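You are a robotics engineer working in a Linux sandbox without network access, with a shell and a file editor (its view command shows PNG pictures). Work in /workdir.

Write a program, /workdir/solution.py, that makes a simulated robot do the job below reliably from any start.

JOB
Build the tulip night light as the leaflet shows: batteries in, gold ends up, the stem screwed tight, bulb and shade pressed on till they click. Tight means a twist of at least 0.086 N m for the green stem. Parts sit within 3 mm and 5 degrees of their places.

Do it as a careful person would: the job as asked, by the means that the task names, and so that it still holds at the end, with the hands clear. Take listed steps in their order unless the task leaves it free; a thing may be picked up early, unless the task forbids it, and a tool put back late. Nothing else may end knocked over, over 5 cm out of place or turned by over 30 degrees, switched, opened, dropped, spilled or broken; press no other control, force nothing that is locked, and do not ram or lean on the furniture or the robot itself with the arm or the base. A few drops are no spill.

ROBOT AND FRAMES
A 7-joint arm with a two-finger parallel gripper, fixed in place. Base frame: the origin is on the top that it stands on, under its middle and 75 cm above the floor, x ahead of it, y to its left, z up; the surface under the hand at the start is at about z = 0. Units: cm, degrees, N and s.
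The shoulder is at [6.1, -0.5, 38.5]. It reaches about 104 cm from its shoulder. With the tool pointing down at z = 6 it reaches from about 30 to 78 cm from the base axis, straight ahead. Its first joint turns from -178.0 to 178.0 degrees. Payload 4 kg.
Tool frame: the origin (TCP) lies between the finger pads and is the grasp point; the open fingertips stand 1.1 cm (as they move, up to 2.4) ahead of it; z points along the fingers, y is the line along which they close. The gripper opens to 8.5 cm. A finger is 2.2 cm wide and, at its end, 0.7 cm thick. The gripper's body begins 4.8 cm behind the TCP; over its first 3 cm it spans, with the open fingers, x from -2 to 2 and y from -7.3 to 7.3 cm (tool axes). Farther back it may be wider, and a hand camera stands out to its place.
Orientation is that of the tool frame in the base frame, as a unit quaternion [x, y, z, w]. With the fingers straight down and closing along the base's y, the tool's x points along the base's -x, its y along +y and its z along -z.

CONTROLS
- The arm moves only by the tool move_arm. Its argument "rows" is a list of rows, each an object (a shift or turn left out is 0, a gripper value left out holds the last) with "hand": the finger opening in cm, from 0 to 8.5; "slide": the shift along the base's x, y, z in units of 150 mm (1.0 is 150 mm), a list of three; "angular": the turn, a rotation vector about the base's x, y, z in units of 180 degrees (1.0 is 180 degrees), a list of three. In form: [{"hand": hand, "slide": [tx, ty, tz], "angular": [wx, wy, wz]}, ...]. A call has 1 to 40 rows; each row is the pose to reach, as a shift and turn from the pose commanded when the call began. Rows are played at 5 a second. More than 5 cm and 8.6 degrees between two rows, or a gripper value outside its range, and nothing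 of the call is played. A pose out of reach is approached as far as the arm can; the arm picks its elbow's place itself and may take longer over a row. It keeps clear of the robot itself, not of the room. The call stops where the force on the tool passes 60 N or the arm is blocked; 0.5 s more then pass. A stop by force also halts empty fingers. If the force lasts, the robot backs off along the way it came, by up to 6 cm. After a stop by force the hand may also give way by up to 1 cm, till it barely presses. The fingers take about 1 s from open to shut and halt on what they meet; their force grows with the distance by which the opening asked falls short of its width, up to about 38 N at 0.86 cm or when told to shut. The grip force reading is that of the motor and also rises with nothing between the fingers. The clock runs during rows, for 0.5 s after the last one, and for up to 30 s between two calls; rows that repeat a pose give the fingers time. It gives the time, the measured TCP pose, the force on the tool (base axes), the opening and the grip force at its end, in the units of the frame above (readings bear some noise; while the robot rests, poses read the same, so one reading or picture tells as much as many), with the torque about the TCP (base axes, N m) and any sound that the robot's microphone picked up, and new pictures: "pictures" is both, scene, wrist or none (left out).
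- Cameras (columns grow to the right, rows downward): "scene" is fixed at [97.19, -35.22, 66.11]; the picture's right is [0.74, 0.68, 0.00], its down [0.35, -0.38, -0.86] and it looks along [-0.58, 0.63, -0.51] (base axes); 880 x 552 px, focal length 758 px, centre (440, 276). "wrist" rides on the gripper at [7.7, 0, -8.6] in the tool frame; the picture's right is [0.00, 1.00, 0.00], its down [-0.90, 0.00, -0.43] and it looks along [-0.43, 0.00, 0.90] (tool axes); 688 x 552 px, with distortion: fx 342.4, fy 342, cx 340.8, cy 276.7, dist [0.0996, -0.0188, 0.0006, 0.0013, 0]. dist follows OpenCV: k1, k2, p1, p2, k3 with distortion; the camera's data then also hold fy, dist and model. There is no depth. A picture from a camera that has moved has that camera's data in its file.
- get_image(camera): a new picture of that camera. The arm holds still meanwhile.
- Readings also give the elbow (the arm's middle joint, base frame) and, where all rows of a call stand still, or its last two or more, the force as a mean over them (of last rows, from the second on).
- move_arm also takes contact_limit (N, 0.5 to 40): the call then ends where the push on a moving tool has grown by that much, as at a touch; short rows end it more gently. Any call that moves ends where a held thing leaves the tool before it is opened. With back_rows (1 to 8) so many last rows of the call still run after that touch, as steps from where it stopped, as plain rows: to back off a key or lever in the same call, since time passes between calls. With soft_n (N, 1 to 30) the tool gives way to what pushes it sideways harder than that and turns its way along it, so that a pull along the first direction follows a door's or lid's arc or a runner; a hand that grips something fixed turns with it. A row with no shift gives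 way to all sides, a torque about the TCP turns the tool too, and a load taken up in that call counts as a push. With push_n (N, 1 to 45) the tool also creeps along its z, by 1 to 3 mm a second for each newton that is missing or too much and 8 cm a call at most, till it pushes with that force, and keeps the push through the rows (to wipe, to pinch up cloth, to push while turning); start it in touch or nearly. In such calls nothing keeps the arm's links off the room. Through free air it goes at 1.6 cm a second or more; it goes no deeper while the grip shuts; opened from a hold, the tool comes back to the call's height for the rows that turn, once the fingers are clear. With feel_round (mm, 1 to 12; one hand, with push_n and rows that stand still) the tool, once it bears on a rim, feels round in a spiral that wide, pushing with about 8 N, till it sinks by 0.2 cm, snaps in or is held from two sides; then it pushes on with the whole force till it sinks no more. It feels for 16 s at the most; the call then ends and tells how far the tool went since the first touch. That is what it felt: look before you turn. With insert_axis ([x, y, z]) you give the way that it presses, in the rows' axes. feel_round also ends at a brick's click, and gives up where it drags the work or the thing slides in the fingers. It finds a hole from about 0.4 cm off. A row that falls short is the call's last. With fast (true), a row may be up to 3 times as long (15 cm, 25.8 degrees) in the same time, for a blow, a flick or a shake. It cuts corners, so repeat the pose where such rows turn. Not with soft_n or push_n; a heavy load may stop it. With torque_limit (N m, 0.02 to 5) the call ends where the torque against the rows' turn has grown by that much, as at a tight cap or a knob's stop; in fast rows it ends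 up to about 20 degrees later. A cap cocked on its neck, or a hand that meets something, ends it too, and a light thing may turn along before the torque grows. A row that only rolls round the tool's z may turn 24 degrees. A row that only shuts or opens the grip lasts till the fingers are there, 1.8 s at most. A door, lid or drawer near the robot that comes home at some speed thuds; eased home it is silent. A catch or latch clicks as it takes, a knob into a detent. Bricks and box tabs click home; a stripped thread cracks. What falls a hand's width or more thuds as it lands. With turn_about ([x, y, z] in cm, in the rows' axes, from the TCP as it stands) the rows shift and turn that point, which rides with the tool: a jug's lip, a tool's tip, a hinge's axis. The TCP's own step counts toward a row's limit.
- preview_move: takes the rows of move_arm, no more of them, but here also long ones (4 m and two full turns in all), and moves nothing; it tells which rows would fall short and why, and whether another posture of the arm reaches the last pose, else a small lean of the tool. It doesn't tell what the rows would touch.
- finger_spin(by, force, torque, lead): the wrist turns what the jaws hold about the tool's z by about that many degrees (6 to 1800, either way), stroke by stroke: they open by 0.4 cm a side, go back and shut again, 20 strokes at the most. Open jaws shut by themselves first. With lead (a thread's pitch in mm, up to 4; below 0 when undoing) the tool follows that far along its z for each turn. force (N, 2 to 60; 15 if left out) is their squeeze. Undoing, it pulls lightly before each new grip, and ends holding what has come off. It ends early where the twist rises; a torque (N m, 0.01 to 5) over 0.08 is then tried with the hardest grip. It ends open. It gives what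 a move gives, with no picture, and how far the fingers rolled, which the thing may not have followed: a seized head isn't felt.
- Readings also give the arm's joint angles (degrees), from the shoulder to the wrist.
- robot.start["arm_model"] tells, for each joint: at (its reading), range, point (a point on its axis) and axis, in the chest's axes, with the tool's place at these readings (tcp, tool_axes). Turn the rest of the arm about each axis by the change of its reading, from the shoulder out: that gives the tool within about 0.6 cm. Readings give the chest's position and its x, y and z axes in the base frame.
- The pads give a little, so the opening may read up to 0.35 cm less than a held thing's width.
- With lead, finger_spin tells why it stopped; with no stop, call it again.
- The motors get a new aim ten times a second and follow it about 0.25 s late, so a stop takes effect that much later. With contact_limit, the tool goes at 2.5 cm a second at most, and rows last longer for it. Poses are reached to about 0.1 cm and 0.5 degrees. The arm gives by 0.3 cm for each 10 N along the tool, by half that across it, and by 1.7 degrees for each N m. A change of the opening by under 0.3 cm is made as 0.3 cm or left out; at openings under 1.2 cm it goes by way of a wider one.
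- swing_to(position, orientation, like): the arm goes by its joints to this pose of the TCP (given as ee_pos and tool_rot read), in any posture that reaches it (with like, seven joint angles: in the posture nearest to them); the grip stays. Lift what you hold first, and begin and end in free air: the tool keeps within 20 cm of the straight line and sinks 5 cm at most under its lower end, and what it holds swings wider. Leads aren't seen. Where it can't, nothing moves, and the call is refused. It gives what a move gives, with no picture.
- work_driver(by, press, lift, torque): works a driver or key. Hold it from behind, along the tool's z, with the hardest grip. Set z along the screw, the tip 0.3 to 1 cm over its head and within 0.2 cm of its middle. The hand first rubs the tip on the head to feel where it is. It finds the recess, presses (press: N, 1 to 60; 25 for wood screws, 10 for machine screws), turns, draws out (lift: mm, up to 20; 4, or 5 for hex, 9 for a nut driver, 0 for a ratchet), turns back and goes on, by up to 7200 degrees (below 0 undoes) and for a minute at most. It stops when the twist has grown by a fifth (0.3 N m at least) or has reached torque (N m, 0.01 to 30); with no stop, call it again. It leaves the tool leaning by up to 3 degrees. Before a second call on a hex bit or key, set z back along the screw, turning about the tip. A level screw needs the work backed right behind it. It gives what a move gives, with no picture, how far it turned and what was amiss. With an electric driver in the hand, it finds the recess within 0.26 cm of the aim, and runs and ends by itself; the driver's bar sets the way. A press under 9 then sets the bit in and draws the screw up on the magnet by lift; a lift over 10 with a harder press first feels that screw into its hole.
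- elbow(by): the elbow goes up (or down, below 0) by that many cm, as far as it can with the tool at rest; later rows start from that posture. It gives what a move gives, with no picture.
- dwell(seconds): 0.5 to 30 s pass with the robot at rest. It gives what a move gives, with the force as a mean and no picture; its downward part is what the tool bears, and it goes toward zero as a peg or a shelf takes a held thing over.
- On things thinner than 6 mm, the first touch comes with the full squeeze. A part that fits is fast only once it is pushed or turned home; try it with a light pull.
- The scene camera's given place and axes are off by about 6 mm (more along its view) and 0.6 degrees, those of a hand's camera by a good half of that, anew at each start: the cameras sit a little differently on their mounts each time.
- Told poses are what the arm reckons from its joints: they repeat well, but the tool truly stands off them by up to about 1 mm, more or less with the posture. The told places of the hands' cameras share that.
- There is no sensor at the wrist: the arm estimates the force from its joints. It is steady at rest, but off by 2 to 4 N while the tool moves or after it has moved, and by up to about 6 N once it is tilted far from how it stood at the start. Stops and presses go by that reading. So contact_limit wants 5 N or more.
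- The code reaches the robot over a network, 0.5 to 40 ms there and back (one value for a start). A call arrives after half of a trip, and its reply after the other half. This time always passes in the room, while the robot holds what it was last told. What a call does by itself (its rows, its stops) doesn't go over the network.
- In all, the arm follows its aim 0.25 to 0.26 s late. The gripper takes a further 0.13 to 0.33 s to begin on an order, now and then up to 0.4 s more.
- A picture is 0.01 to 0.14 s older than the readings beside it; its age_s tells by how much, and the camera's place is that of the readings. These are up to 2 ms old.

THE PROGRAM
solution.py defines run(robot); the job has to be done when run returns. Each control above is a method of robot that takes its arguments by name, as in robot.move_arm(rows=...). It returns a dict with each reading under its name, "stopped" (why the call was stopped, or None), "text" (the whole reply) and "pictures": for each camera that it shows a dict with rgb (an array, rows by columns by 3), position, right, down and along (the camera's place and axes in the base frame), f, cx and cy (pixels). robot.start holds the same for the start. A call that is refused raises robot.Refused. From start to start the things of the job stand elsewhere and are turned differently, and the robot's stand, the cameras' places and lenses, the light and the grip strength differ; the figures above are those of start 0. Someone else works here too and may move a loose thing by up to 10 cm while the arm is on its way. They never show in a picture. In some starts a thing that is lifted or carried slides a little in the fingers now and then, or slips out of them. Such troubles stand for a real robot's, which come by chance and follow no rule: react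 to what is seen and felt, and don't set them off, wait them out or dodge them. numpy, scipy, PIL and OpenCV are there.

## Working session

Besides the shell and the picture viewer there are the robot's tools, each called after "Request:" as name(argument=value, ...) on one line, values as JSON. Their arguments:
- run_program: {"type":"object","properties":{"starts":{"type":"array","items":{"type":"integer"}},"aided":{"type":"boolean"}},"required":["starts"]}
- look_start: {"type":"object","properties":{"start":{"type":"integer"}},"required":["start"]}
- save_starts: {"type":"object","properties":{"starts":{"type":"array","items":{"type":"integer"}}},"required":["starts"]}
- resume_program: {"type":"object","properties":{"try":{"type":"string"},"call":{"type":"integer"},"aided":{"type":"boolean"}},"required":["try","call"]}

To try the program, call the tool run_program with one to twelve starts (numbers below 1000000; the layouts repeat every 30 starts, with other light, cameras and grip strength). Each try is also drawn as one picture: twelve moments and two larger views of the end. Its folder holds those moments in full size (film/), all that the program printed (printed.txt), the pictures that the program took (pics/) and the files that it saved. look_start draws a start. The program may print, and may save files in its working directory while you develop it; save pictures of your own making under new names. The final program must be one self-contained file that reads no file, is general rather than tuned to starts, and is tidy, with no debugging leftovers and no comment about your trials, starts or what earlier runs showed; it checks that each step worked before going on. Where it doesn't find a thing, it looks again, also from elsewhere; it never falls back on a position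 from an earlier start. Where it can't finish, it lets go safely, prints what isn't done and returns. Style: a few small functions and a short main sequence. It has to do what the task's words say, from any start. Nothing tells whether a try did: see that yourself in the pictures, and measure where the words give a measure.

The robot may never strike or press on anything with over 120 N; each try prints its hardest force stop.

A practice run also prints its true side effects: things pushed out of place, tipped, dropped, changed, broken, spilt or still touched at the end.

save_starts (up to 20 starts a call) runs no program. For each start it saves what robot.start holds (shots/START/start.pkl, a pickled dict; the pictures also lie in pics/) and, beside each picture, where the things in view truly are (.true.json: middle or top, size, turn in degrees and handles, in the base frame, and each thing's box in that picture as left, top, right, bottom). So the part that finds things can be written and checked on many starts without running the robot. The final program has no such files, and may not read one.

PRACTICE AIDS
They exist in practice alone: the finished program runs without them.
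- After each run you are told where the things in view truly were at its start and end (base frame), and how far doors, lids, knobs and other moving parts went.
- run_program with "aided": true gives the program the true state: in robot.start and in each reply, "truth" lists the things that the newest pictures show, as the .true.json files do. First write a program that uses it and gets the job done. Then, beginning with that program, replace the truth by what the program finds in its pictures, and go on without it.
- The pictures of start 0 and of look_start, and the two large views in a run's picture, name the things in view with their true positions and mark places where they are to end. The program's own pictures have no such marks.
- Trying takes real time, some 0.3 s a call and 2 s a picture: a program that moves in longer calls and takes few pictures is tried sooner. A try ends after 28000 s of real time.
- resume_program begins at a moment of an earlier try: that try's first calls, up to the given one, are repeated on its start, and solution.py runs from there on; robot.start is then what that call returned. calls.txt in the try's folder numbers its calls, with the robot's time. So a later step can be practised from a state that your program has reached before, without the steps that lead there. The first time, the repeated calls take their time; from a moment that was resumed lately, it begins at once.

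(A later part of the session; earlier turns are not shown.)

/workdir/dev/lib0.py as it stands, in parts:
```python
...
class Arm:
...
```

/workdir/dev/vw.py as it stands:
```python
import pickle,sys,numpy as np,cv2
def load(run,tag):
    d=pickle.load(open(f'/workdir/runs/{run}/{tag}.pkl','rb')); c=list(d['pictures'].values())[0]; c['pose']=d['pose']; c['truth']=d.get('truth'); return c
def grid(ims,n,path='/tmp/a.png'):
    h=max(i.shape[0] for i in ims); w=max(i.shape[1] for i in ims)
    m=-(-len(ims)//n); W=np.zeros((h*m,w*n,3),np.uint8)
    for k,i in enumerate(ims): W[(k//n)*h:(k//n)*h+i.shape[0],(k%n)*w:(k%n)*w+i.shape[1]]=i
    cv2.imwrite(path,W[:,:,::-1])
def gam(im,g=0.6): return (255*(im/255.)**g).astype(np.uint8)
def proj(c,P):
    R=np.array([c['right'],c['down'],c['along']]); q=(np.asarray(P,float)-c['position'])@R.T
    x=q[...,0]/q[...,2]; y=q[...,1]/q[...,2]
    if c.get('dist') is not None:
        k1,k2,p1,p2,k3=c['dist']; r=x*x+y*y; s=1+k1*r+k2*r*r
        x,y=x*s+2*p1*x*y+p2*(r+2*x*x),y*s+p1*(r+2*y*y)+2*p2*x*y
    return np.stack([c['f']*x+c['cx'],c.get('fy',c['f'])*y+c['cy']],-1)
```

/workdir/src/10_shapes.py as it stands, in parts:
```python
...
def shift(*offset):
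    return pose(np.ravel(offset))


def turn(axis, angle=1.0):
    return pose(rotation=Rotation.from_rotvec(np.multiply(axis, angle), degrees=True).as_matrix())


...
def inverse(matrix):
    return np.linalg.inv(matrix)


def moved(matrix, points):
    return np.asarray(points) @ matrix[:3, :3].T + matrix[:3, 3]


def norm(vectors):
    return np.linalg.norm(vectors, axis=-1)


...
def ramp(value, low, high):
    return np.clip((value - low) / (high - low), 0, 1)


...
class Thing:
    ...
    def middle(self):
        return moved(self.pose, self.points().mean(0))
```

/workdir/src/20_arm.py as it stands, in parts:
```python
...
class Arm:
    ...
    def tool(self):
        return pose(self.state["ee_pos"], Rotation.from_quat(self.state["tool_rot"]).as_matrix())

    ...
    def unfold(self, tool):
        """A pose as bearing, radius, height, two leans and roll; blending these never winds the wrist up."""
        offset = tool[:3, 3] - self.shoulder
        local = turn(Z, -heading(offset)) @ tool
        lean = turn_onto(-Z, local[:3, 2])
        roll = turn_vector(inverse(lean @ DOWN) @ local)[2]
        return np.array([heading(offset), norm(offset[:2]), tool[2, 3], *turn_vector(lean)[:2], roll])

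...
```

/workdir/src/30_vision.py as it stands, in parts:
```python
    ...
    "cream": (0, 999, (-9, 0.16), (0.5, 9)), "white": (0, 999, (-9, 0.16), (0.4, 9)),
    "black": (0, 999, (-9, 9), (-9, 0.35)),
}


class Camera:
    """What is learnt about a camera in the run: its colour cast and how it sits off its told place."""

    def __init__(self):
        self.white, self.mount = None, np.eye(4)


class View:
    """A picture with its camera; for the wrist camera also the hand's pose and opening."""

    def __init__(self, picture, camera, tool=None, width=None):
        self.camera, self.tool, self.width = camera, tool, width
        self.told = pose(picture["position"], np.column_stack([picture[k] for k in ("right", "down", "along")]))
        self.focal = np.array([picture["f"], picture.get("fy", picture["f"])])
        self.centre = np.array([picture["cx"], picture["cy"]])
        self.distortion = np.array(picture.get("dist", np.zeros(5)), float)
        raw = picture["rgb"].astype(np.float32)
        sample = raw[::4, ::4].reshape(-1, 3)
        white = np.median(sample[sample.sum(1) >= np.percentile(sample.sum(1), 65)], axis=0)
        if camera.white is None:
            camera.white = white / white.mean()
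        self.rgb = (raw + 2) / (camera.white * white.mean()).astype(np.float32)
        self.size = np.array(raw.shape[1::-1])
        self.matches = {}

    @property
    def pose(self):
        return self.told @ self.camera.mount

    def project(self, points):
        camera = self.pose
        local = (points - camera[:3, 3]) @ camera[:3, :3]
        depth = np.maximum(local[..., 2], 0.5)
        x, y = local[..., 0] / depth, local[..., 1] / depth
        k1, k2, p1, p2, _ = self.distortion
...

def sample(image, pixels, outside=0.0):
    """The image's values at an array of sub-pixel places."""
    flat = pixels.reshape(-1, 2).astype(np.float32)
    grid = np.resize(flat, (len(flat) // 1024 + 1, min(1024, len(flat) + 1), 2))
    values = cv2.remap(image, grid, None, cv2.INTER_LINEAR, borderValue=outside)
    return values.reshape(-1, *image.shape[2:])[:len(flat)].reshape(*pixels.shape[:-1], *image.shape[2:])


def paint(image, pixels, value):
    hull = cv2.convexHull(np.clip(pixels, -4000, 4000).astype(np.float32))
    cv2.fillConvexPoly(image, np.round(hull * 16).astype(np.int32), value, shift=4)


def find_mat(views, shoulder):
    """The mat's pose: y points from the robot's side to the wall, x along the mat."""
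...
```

View /tmp/a.png

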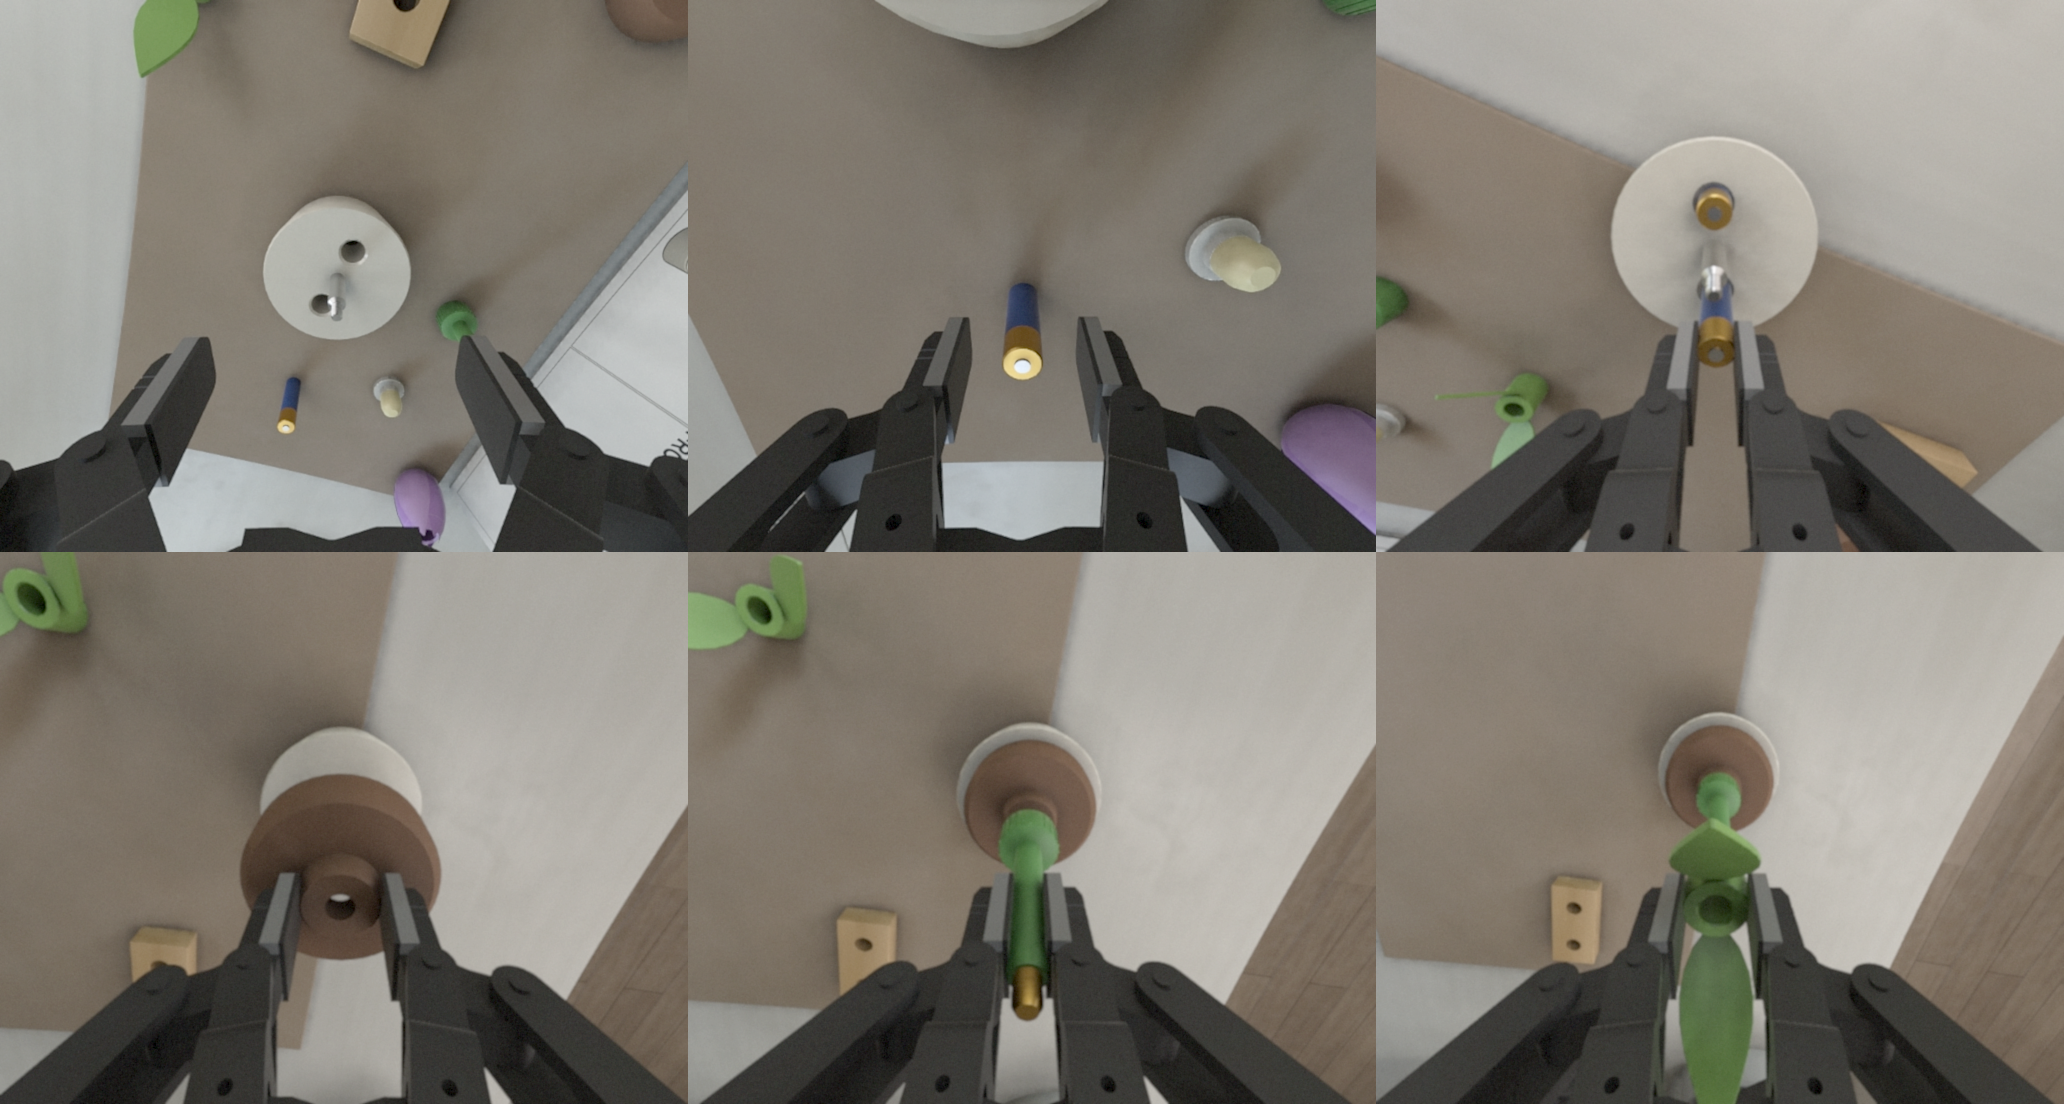

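View /tmp/b.png

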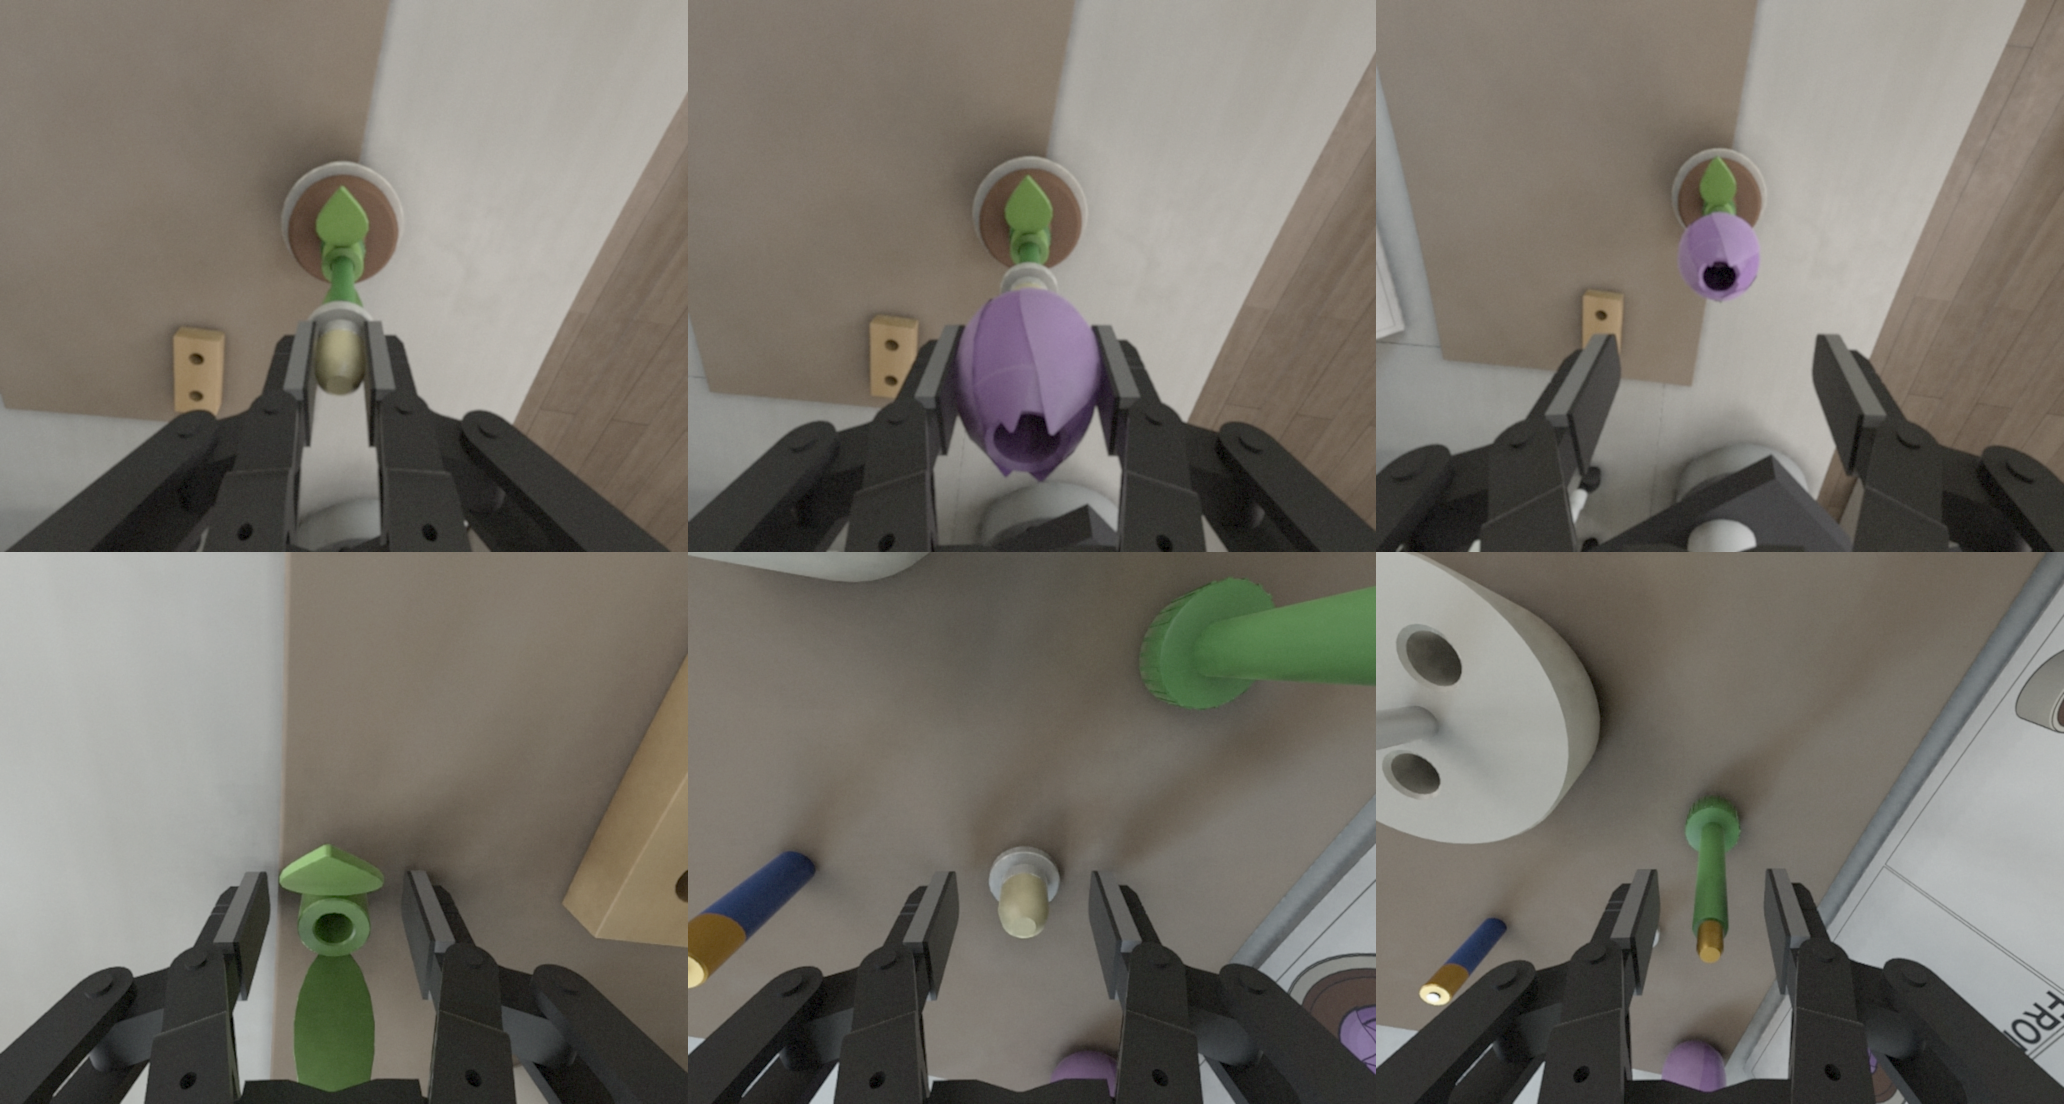

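```bash
cd /workdir && python3 - <<'E'
import sys,os,glob,json,pickle; sys.path.insert(0,'dev')
from vw import *
for r in ('006_start0','010_start27'):
    for f in sorted(glob.glob(f'runs/{r}/*_*.pkl')):
        t=os.path.basename(f)[:-4]; c=load(r,t); im=c['rgb'].reshape(-1,3).astype(float); s=im.sum(1)
        print(t,'mean %.0f'%im.mean(),'p',np.percentile(s/3,[10,50,82,98]).round(),end=' | ')
    print()
exec(''.join(open(f).read() for f in sorted(glob.glob('/workdir/src/[123]*.py'))))
for s in sorted(map(int,os.listdir('shots'))):
    d=pickle.load(open(f'shots/{s}/start.pkl','rb'))
    class R: start=d
    a=Arm(R); mat,sc=find_mat([View(d['pictures']['scene'],Camera())],a.shoulder)
    print(s,moved(inverse(mat),a.tool[:3,3]).round(),'sh',moved(inverse(mat),a.shoulder)[:2].round(),a.unfold(a.tool)[3:].round(),np.round(d['joint angles']))
print(d['arm_model']['range'], d.keys())
E
ls runs/010_start27/pics | head -5; cat runs/010_start27/log.txt | cut -c1-330 | head -40
```

```text
battery2_held mean 86 p [ 15.  80. 137. 164.] | battery2_pre mean 61 p [ 13.  69.  74. 147.] | bulb_held mean 87 p [ 15.  77. 149. 160.] | bulb_pre mean 52 p [ 14.  54.  72. 113.] | cover_held mean 65 p [ 18.  67.  97. 149.] | cover_pre mean 57 p [ 17.  57.  90. 106.] | hand_back mean 106 p [ 39. 105. 146. 192.] | hand_back_shut mean 106 p [ 38. 104. 146. 192.] | hand_side mean 106 p [ 42. 105. 146. 193.] | ring_held mean 84 p [ 15.  74. 147. 169.] | ring_pre mean 76 p [ 15.  70. 137. 151.] | stem_held mean 92 p [ 17.  81. 157. 170.] | stem_pre mean 69 p [ 15.  63. 125. 148.] | 
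bulb_done mean 82 p [ 20.  78. 136. 157.] | bulb_over mean 77 p [ 18.  71. 129. 147.] | ring_done mean 81 p [ 20.  78. 135. 157.] | ring_over mean 83 p [ 21.  78. 143. 162.] | shade_done mean 77 p [ 17.  75. 127. 149.] | shade_over mean 72 p [ 16.  68. 122. 141.] | 
0 [  4. -40.  31.] sh [-43. -27.] [ -0.  -0. 166.] [  16.   35.   51.   88.  -28.   71. -141.]
1 [  0. -42.  28.] sh [-43. -24.] [ -0.  -0. 112.] [ -65.   28.    5.   94.   -3.   57. -110.]
2 [ -2. -12.  32.] sh [-43. -28.] [   0.    0. -159.] [ -8.  30. -44.  93.  22.  66. 139.]
3 [ -3. -24.  36.] sh [-42. -27.] [  -0.   -0. -175.] [-36.  24. -57.  97.  21.  70. 154.]
4 [-26.  27.  35.] sh [-47. -17.] [   0.    0. -155.] [  0.  33. -42.  80.  22.  75. 136.]
5 [ 3.  8. 32.] sh [-38. -21.] [  0.   0. 171.] [  19.   36.   48.   83.  -28.   73. -148.]
6 [-5.  1. 32.] sh [-47. -24.] [ -0.  -0. 164.] [  14.   34.   50.   87.  -27.   71. -140.]
7 [ -4. -37.  26.] sh [-53. -22.] [  0.   0. 119.] [ -59.   35.    4.   85.   -2.   60. -117.]
8 [-33.   8.  37.] sh [-53. -24.] [   0.    0. -167.] [-36.  28. -72.  97.  27.  76. 139.]
9 [-16.  11.  37.] sh [-39. -23.] [   0.    0. -169.] [-22.  23. -47.  93.  18.  72. 152.]
10 [-10. -26.  30.] sh [-55. -23.] [  0.   0. 132.] [ -45.   25.    4.   96.   -2.   59. -130.]
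11 [  6. -25.  30.] sh [-42. -30.] [   0.   -0. -174.] [-28.  43. -60.  87.  38.  72. 142.]
12 [-25.  13.  28.] sh [-44. -21.] [  -0.    0. -162.] [-16.  28. -48. 106.  25.  57. 138.]
13 [-6. 11. 29.] sh [-40. -25.] [   0.   -0. -179.] [-33.  47. -65.  86.  43.  75. 144.]
14 [  3. -17.  33.] sh [-45. -24.] [  0.   0. 143.] [ -27.   28.   16.   84.   -8.   69. -136.]
15 [ -4. -23.  29.] sh [-52. -30.] [   0.    0. -171.] [-22.  40. -53.  88.  34.  69. 143.]
16 [-24.  11.  29.] sh [-53. -25.] [   0.    0. -174.] [-30.  42. -63.  91.  39.  71. 140.]
17 [ -4. -19.  36.] sh [-53. -26.] [  0.   0. 143.] [ -23.   28.   24.   80.  -11.   75. -133.]
18 [ -7. -47.  28.] sh [-57. -30.] [  0.  -0. 162.] [   6.   39.   42.   84.  -27.   68. -140.]
19 [ -4. -43.  28.] sh [-48. -24.] [  0.   0. 112.] [ -64.   30.    5.   92.   -3.   58. -110.]
20 [ 8. -3. 29.] sh [-31. -28.] [   0.    0. -147.] [ 17.  31. -24.  91.  14.  61. 135.]
21 [-18.   8.  27.] sh [-33. -29.] [   0.    0. -113.] [ 61.  22.  -7. 107.   3.  52. 110.]
22 [  0. -33.  35.] sh [-38. -25.] [  0.   0. 122.] [ -55.   14.    4.  101.   -1.   65. -121.]
23 [-21.  18.  32.] sh [-36. -24.] [  -0.    0. -156.] [ -3.  30. -41.  91.  21.  67. 138.]
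24 [  2. -45.  36.] sh [-42. -29.] [  0.  -0. 160.] [  10.   27.   47.   86.  -20.   75. -142.]
25 [-33.  25.  35.] sh [-37. -25.] [   0.   -0. -143.] [ 27.  29. -16.  80.   8.  73. 136.]
26 [ -8. -43.  32.] sh [-53. -26.] [  0.   0. 113.] [ -65.   27.    3.   87.   -2.   66. -112.]
27 [-8.  9. 30.] sh [-42. -25.] [  0.  -0. 178.] [-34.  41. -56.  87.  35.  70. 153.]
28 [  9. -20.  31.] sh [-39. -29.] [   0.    0. -170.] [-22.  41. -58.  85.  35.  74. 140.]
29 [  9. -36.  33.] sh [-41. -24.] [ -0.  -0. 121.] [ -53.   31.   11.   80.   -6.   69. -115.]
33 [-30.  15.  34.] sh [-40. -29.] [  -0.    0. -104.] [ 71.  24.  -8.  89.   4.  67. 100.]
34 [ -4. -29.  31.] sh [-49. -19.] [  0.   0. 127.] [ -51.   26.    4.   93.   -2.   62. -125.]
38 [-28.   1.  37.] sh [-53. -26.] [   0.    0. -179.] [-53.  40. -92.  99.  41.  85. 135.]
43 [  1. -32.  37.] sh [-41. -24.] [  0.   0. 123.] [ -53.   17.    6.   93.   -2.   70. -121.]
44 [ -6. -24.  34.] sh [-44. -27.] [  0.   0. 138.] [ -35.   14.    9.  104.   -2.   62. -135.]
46 [-13.   1.  35.] sh [-54. -24.] [  0.  -0. 167.] [   6.   28.   30.   83.  -14.   73. -155.]
47 [ -3. -29.  30.] sh [-54. -25.] [  0.   0. 131.] [ -46.   32.    5.   83.   -3.   65. -128.]
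49 [ -9. -26.  35.] sh [-47. -26.] [  0.   0. 135.] [ -38.   12.    8.  103.   -2.   65. -132.]
55 [ 8. -4. 30.] sh [-36. -24.] [ -0.  -0. 157.] [   1.   33.   39.   88.  -22.   67. -138.]
56 [ -5. -30.  36.] sh [-54. -22.] [  0.   0. 127.] [ -51.   27.    4.   81.   -2.   72. -125.]
59 [  2. -41.  33.] sh [-39. -25.] [  0.   0. 113.] [ -64.   22.    4.   95.   -2.   64. -111.]
63 [-39.  16.  33.] sh [-43. -29.] [  0.   0. -95.] [ 78.  24. -10.  92.   4.  65.  91.]
68 [ -6. -40.  28.] sh [-54. -25.] [  0.   0. 117.] [ -61.   32.    2.   85.   -1.   62. -116.]
73 [ 3. -0. 27.] sh [-38. -27.] [  0.  -0. 167.] [  14.   36.   44.   92.  -27.   64. -144.]
74 [  9. -11.  28.] sh [-44. -24.] [  0.  -0. 149.] [ -16.   40.   27.   77.  -18.   68. -135.]
86 [-29.  17.  34.] sh [-53. -24.] [  -0.   -0. -165.] [-16.  36. -54.  84.  30.  75. 139.]
89 [-24.  21.  27.] sh [-37. -23.] [  -0.   -0. -152.] [  7.  33. -32.  94.  20.  59. 135.]
94 [-0. -0. 30.] sh [-48. -17.] [  0.  -0. 160.] [   4.   35.   41.   84.  -24.   70. -140.]
98 [ -6. -12.  33.] sh [-54. -25.] [  0.   0. 150.] [ -13.   30.   27.   85.  -14.   69. -138.]
116 [-12. -33.  37.] sh [-54. -23.] [  0.  -0. 123.] [ -55.   18.    4.   92.   -1.   71. -122.]
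[[-175.0, 175.0], [-126.0, 126.0], [-175.0, 175.0], [2.0, 145.0], [-175.0, 175.0], [-117.0, 117.0], [-175.0, 175.0]] dict_keys(['stopped', 'text', 'time', 'ee_pos', 'tool_rot', 'contact_force', 'moment', 'gripper_width', 'gripper_force', 'joint angles', 'elbow', 'chest position', 'chest axes', 'pictures', 'arm_model'])
103_wrist.json
103_wrist.png
117_wrist.json
117_wrist.png
124_wrist.json
move_arm {} -> t230.4 p[ 61.19 -21.55   4.11] F[-0.4, -0.7, 2.1] M[0.13, 0.1, 0.01] w2.39 g25.7 mean force: [-0.67, -0.76, 1.81]
move_arm {} -> t237.4 p[ 43.84 -27.77  23.24] F[-1.5, 1.1, 0.1] M[-0.15, -0.12, -0.11] w2.39 g25.6 
move_arm {'contact_limit': 6} -> t242.0 p[ 43.76 -27.81  14.49] F[-0.6, 0.6, 2.2] M[-0.15, -0.08, -0.12] w2.39 g25.7 stopped in row 20: the force on the tool changed by as much as was asked; the commanded pose now lies on the row's line, as far along as the tool got
   TRUE ring ([43.8, -27.8, 14.2], 144.0, 0, [11.0, 17.4])
   TRUE ring ([43.8, -27.8, 14.2], 144.0, 0, [11.0, 17.4])
move_arm {} -> t254.2 p[ 71.95 -23.54   3.58] F[-0.9, 0.0, 1.2] M[0.05, -0.07, -0.05] w1.77 g28.0 mean force: [-0.84, -0.07, 1.07]
move_arm {} -> t261.2 p[ 43.87 -27.78  22.79] F[-0.9, 0.2, 1.9] M[-0.03, -0.11, -0.05] w1.77 g27.4 
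move_arm {'contact_limit': 5} -> t263.3 p[ 43.75 -27.8   21.29] F[-1.4, 0.2, 1.8] M[0.0, -0.09, -0.02] w1.77 g27.5 stopped in row 8: the force on the tool changed by as much as was asked; the commanded pose now lies on the row's line, as far along as the tool got
   TRUE bulb ([43.8, -27.8, 19.8], -162.0, 0, [18.3, 21.3])
move_arm {'push_n': 6} -> t265.5 p[ 43.8  -27.84  21.27] F[-2.1, 1.1, 7.4] M[-0.01, -0.01, -0.05] w1.77 g27.7 mean force: [-1.73, 0.75, 5.8]
   TRUE bulb ([43.9, -27.9, 19.8], -161.0, 0, [18.3, 21.3])
move_arm {'push_n': 10} -> t267.6 p[ 43.8  -27.87  21.29] F[-2.8, 1.6, 9.6] M[0.0, -0.01, -0.04] w1.77 g28.1 mean force: [-2.78, 1.43, 9.5]
   TRUE bulb ([43.9, -27.9, 19.8], -161.0, 0, [18.3, 21.3])
move_arm {'push_n': 14} -> t269.8 p[ 43.81 -27.87  21.28] F[-2.4, 1.3, 12.4] M[0.02, 0.15, -0.09] w1.77 g28.3 mean force: [-3.54, 1.94, 13.34]
   TRUE bulb ([43.9, -27.9, 19.8], -161.0, 0, [18.3, 21.3])
move_arm {'push_n': 18} -> t271.9 p[ 43.82 -27.88  21.25] F[-3.9, 2.2, 17.7] M[0.05, 0.16, -0.09] w1.77 g27.6 mean force: [-3.87, 2.19, 17.35]
   TRUE bulb ([43.9, -27.9, 19.8], -161.0, 1, [18.3, 21.3])
move_arm {'push_n': 22} -> t274.1 p[ 43.82 -27.87  21.15] F[-5.5, 3.2, 21.1] M[0.02, 0.11, -0.05] w1.77 g28.2 mean force: [-5.51, 3.26, 21.2] | heard: snap
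   TRUE bulb ([43.9, -27.9, 19.7], -160.0, 0, [18.2, 21.2])
move_arm {'push_n': 26} -> t276.3 p[ 43.87 -27.9   21.15] F[-7.3, 3.8, 27.1] M[0.08, 0.04, -0.01] w1.77 g28.6 mean force: [-6.89, 3.96, 25.74]
   TRUE bulb ([43.9, -27.9, 19.7], -160.0, 0, [18.2, 21.2])
   TRUE bulb ([43.8, -27.9, 19.7], -160.0, 0, [18.2, 21.2])
move_arm {} -> t289.6 p[ 62.9  -39.29   3.85] F[-2.3, 0.0, 4.0] M[0.17, -0.12, -0.1] w4.68 g27.5 mean force: [-1.78, -0.16, 2.64]
move_arm {} -> t296.0 p[ 43.79 -27.85  24.82] F[-0.7, -0.7, 1.7] M[0.08, -0.04, -0.08] w4.68 g27.5 
move_arm {'contact_limit': 5} -> t298.9 p[ 43.82 -27.83  22.1 ] F[-2.3, -0.8, 1.7] M[0.04, -0.21, -0.18] w4.68 g27.8 stopped in row 11: the force on the tool changed by as much as was asked; the commanded pose now lies on the row's line, as far along as the tool got
   TRUE shade ([43.8, -27.8, 21.5], -14.0, 0, [18.8, 24.2])
move_arm {'push_n': 6} -> t301.0 p[ 43.86 -27.84  22.09] F[-2.2, -0.9, 6.0] M[0.15, 0.05, -0.12] w4.68 g27.7 mean force: [-2.47, -1.31, 5.31]
   TRUE shade ([43.9, -27.8, 21.5], -14.0, 0, [18.8, 24.1])
move_arm {'push_n': 10} -> t303.2 p[ 43.87 -27.84  22.08] F[-2.4, -1.1, 9.5] M[0.16, 0.06, -0.13] w4.68 g27.4 mean force: [-2.36, -1.06, 9.16]
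   TRUE shade ([43.9, -27.8, 21.5], -14.0, 0, [18.8, 24.1])
move_arm {'push_n': 14} -> t305.3 p[ 43.89 -27.86  22.07] F[-3.5, -0.3, 13.5] M[0.17, 0.1, -0.12] w4.68 g27.6 mean force: [-3.43, -0.32, 13.45]
   TRUE shade ([43.9, -27.9, 21.5], -14.0, 0, [18.8, 24.1])
move_arm {'push_n': 18} -> t307.5 p[ 43.9  -27.87  22.05] F[-4.1, 0.2, 18.6] M[0.1, 0.1, -0.15] w4.68 g27.5 mean force: [-4.23, 0.22, 17.52]
   TRUE shade ([43.9, -27.9, 21.5], -14.0, 0, [18.8, 24.1])
move_arm {'push_n': 22} -> t309.7 p[ 43.87 -27.92  21.91] F[-6.2, 1.6, 21.3] M[0.05, 0.03, -0.12] w4.68 g28.0 mean force: [-6.0, 1.3, 20.88] | heard: snap
   TRUE shade ([43.9, -27.9, 21.4], -14.0, 0, [18.7, 24.0])
move_arm {'push_n': 26} -> t311.8 p[ 43.97 -27.97  21.18] F[-4.8, 0.6, 23.0] M[0.09, 0.0, -0.02] w4.63 g26.2 mean force: [-4.19, 0.89, 22.7]
   TRUE shade ([43.9, -27.9, 21.4], -11.0, 0, [18.7, 24.0])
   TRUE shade ([43.9, -27.9, 21.4], -10.0, 0, [18.7, 24.0])
```

```bash
cd /workdir && python3 - <<'E'
import re
s=open('src/30_vision.py').read()
a=s.index('class Camera:'); b=s.index('    @property\n    def pose(self):')
s=s[:a]+'''class Camera:
    """What is learnt about a camera in the run: what white looks like and how it sits off its told place."""

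    def __init__(self):
        self.white, self.mount = None, np.eye(4)


def told_pose(picture):
    return pose(picture["position"], Rotation.from_matrix(
        np.column_stack([picture[axis] for axis in ("right", "down", "along")])).as_matrix())


class View:
    """A picture with its camera."""

    def __init__(self, picture, camera):
        self.camera, self.told, self.matches = camera, told_pose(picture), {}
        self.focal = np.array([picture["f"], picture.get("fy", picture["f"])])
        self.centre = np.array([picture["cx"], picture["cy"]])
        self.distortion = np.array(picture.get("dist", np.zeros(5)), float)
        raw = picture["rgb"].astype(np.float32) + 2
        if camera.white is None:
            some = raw[::4, ::4].reshape(-1, 3)
            camera.white = np.median(some[some.sum(1) >= np.percentile(some.sum(1), 70)], axis=0)
        self.rgb = raw / camera.white
        self.size = np.array(raw.shape[1::-1])

'''+s[b:]
open('src/30_vision.py','w').write(s)
E
cat > src/40_fit.py <<'E'


# ---------------------------------------------------------------- fitting shapes to pictures

Sight = namedtuple("Sight", "view free")  # a view and the pixels in which nothing hides the thing looked for


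def draw(thing, view, margin):
    """The thing's pieces from far to near, a small picture of their numbers, and that picture's corner."""
    eye = moved(inverse(thing.pose), view.pose[:3, 3])
    pieces = sorted((piece for piece in thing.pieces if piece[0]), key=lambda piece: -norm(piece[1].mean(0) - eye))
    pieces = [(colour, points, view.project(moved(thing.pose, points))) for colour, points in pieces]
    pixels = np.vstack([pixels for _, _, pixels in pieces])
    low = np.clip(pixels.min(0) - margin, 0, view.size - 1).astype(int)
    high = np.clip(pixels.max(0) + margin, low + 1, view.size).astype(int)
    numbers = np.zeros((high - low)[::-1], np.uint8)
    for number, (_, _, pixels) in enumerate(pieces, 1):
        paint(numbers, pixels - low, number)
    return pieces, numbers, low


def overlap(thing, sights):
    """How well the pictures' colours fill the thing's outline, and end there: from 0 to 1."""
    counts = {colour: np.zeros(3) for colour, _ in thing.pieces if colour}
    for view, free in sights:
        margin = int(1.2 * view.focal[0] / norm(view.pose[:3, 3] - thing.pose[:3, 3])) + 1
        pieces, numbers, (x, y) = draw(thing, view, margin)
        window = np.s_[y:y + numbers.shape[0], x:x + numbers.shape[1]]
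        around = (cv2.dilate(numbers, np.ones((2 * margin + 1,) * 2, np.uint8)) > 0) & (numbers == 0) & free[window]
        for colour, count in counts.items():
            drawn = np.array([False] + [piece[0] == colour for piece in pieces])[numbers] & free[window]
            match = view.match(colour)[window]
            count += match[drawn].sum(), drawn.sum(), 0 if colour in PALE else match[around].sum()
    shared, drawn, stray = np.array(list(counts.values())).T
    return np.sum(shared / (drawn + stray + 10) * drawn ** 0.3) / (np.sum(drawn ** 0.3) + 1e-6)


def outline(thing, sight):
    """Evenly spaced visible points on the thing's outline, with their outward normals and colours."""
    view, free = sight
    pieces, numbers, corner = draw(thing, view, 4)
    colours = np.array([""] + [piece[0] for piece in pieces])
    for number, (colour, points, pixels) in enumerate(pieces, 1):
        hull = cv2.convexHull(pixels.astype(np.float32), returnPoints=False)[:, 0]
        hull = np.r_[hull, hull[0]]
        run = np.r_[0, np.cumsum(norm(np.diff(pixels[hull], axis=0)))]
        places = np.linspace(0, run[-1], int(np.clip(run[-1] / 3, 12, 80)), endpoint=False)
        spots = np.column_stack([np.interp(places, run, column) for column in points[hull].T])
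        middles = view.project(moved(thing.pose, spots))
        normals = (np.roll(middles, -1, 0) - np.roll(middles, 1, 0))[:, ::-1] * [1, -1]
        normals /= norm(normals)[:, None] + 1e-9
        inner, outer = (sample(numbers, middles - corner + way * normals, cv2.INTER_NEAREST) for way in (-1.5, 2.5))
        visible = (inner == number) & (outer < number) & (colours[outer] != colour)
        for way in (-2, 2):
            visible &= sample(free.view(np.uint8), middles + way * normals, cv2.INTER_NEAREST) > 0
        if visible.any():
            yield colour, spots[visible], middles[visible], normals[visible]


def edges(thing, sight, reach):
    """For points on the outline: the edge found across it within reach (pixels), and how clear that edge is."""
    found = [np.zeros((0, 8))]
    steps = np.arange(-reach - 3, reach + 3.1, 0.5)
    for colour, spots, middles, normals in outline(thing, sight):
        lines = middles[:, None] + normals[:, None] * steps[:, None]
        sideways = normals[:, None, ::-1] * [1, -1]
        rgb = sum(sample(sight.view.rgb, lines + way * sideways) for way in (-1, 0, 1)) / 3
        match = sample(sight.view.match(colour), lines)
        slope = norm(rgb[:, 4:] - rgb[:, :-4])
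        before, peak, after = slope[:, 3:-5], slope[:, 4:-4], slope[:, 5:-3]
        change = (0.15 + match[:, 1:-11]) * (1.2 - (0.3 if colour in PALE else 1) * match[:, 11:-1])
        clear = (peak >= before) & (peak >= after) & (peak > 0.025)
        clarity = clear * change * peak / (peak + 0.1)
        best = np.arange(len(spots)), np.argmax(clarity * np.exp(-0.5 * (steps[6:-6] / reach) ** 2), axis=1)
        bend = before[best] - 2 * peak[best] + after[best] - 1e-9
        offsets = steps[6:-6][best[1]] + np.clip(0.25 * (before[best] - after[best]) / bend, -0.25, 0.25)
        found.append(np.c_[spots, normals, middles + normals * offsets[:, None], clarity[best]])
    return np.vstack(found)


def misfit(thing, sights, found):
    return np.concatenate([np.sum((sight.view.project(moved(thing.pose, rows[:, :3])) - rows[:, 5:7]) * rows[:, 3:5], 1)
                           for sight, rows in zip(sights, found)])


def nudge(numbers):
    return shift(numbers[:3]) @ turn(numbers[3:])


def fit(thing, sights, slack, axes=np.eye(4), reaches=(9, 5, 3, 2)):
    """Move the thing till its outline lies on the pictures' edges; gives the share of the outline that does.

    Slack is how far it may be off: three shifts and three turns in these axes, and six more for the camera's mount."""
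    camera = sights[-1].view.camera
    start, mount, slack = thing.pose, camera.mount, np.array(slack, float)
    frame = pose(thing.middle(), axes[:3, :3])

    def residuals(numbers):
        thing.pose = frame @ nudge((numbers * slack)[:6]) @ inverse(frame) @ start
        if len(slack) > 6:
            camera.mount = mount @ nudge((numbers * slack)[6:])
        return misfit(thing, sights, found)

    numbers, unit = np.zeros(len(slack)), np.eye(len(slack))
    for reach in reaches:
        found = [edges(thing, sight, reach) for sight in sights]
        clarity = np.concatenate([rows[:, 7] for rows in found])
        errors = residuals(numbers)
        slopes = np.column_stack([(residuals(numbers + 0.01 * step) - errors) / 0.01 for step in unit])
        step = np.zeros(len(slack))
        for _ in range(6):
            weights = clarity / (1 + ((errors + slopes @ step) / (0.3 * reach)) ** 2) / (0.35 * reach) ** 2
            step = -np.linalg.solve(slopes.T * weights @ slopes + unit, slopes.T * weights @ errors + numbers)
        numbers += step
        errors = residuals(numbers)
    return np.sum(ramp(clarity, 0.05, 0.25) * np.exp(-(errors / 1.2) ** 2)) / (len(errors) + 10)
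E
python3 - <<'E'
s=open('/workdir/src/30_vision.py').read()
s=s.replace('''def sample(image, pixels, outside=0.0):''','''def sample(image, pixels, blend=cv2.INTER_LINEAR):''').replace("cv2.remap(image, grid, None, cv2.INTER_LINEAR, borderValue=outside)","cv2.remap(image, grid, None, blend)")
s=s.replace('''    "black": (0, 999, (-9, 9), (-9, 0.35)),
}
''','''    "black": (0, 999, (-9, 9), (-9, 0.35)),
}
PALE = ("cream", "white")  # as the table is
''')
open('/workdir/src/30_vision.py','w').write(s)
E
```

```text
(no output)
```

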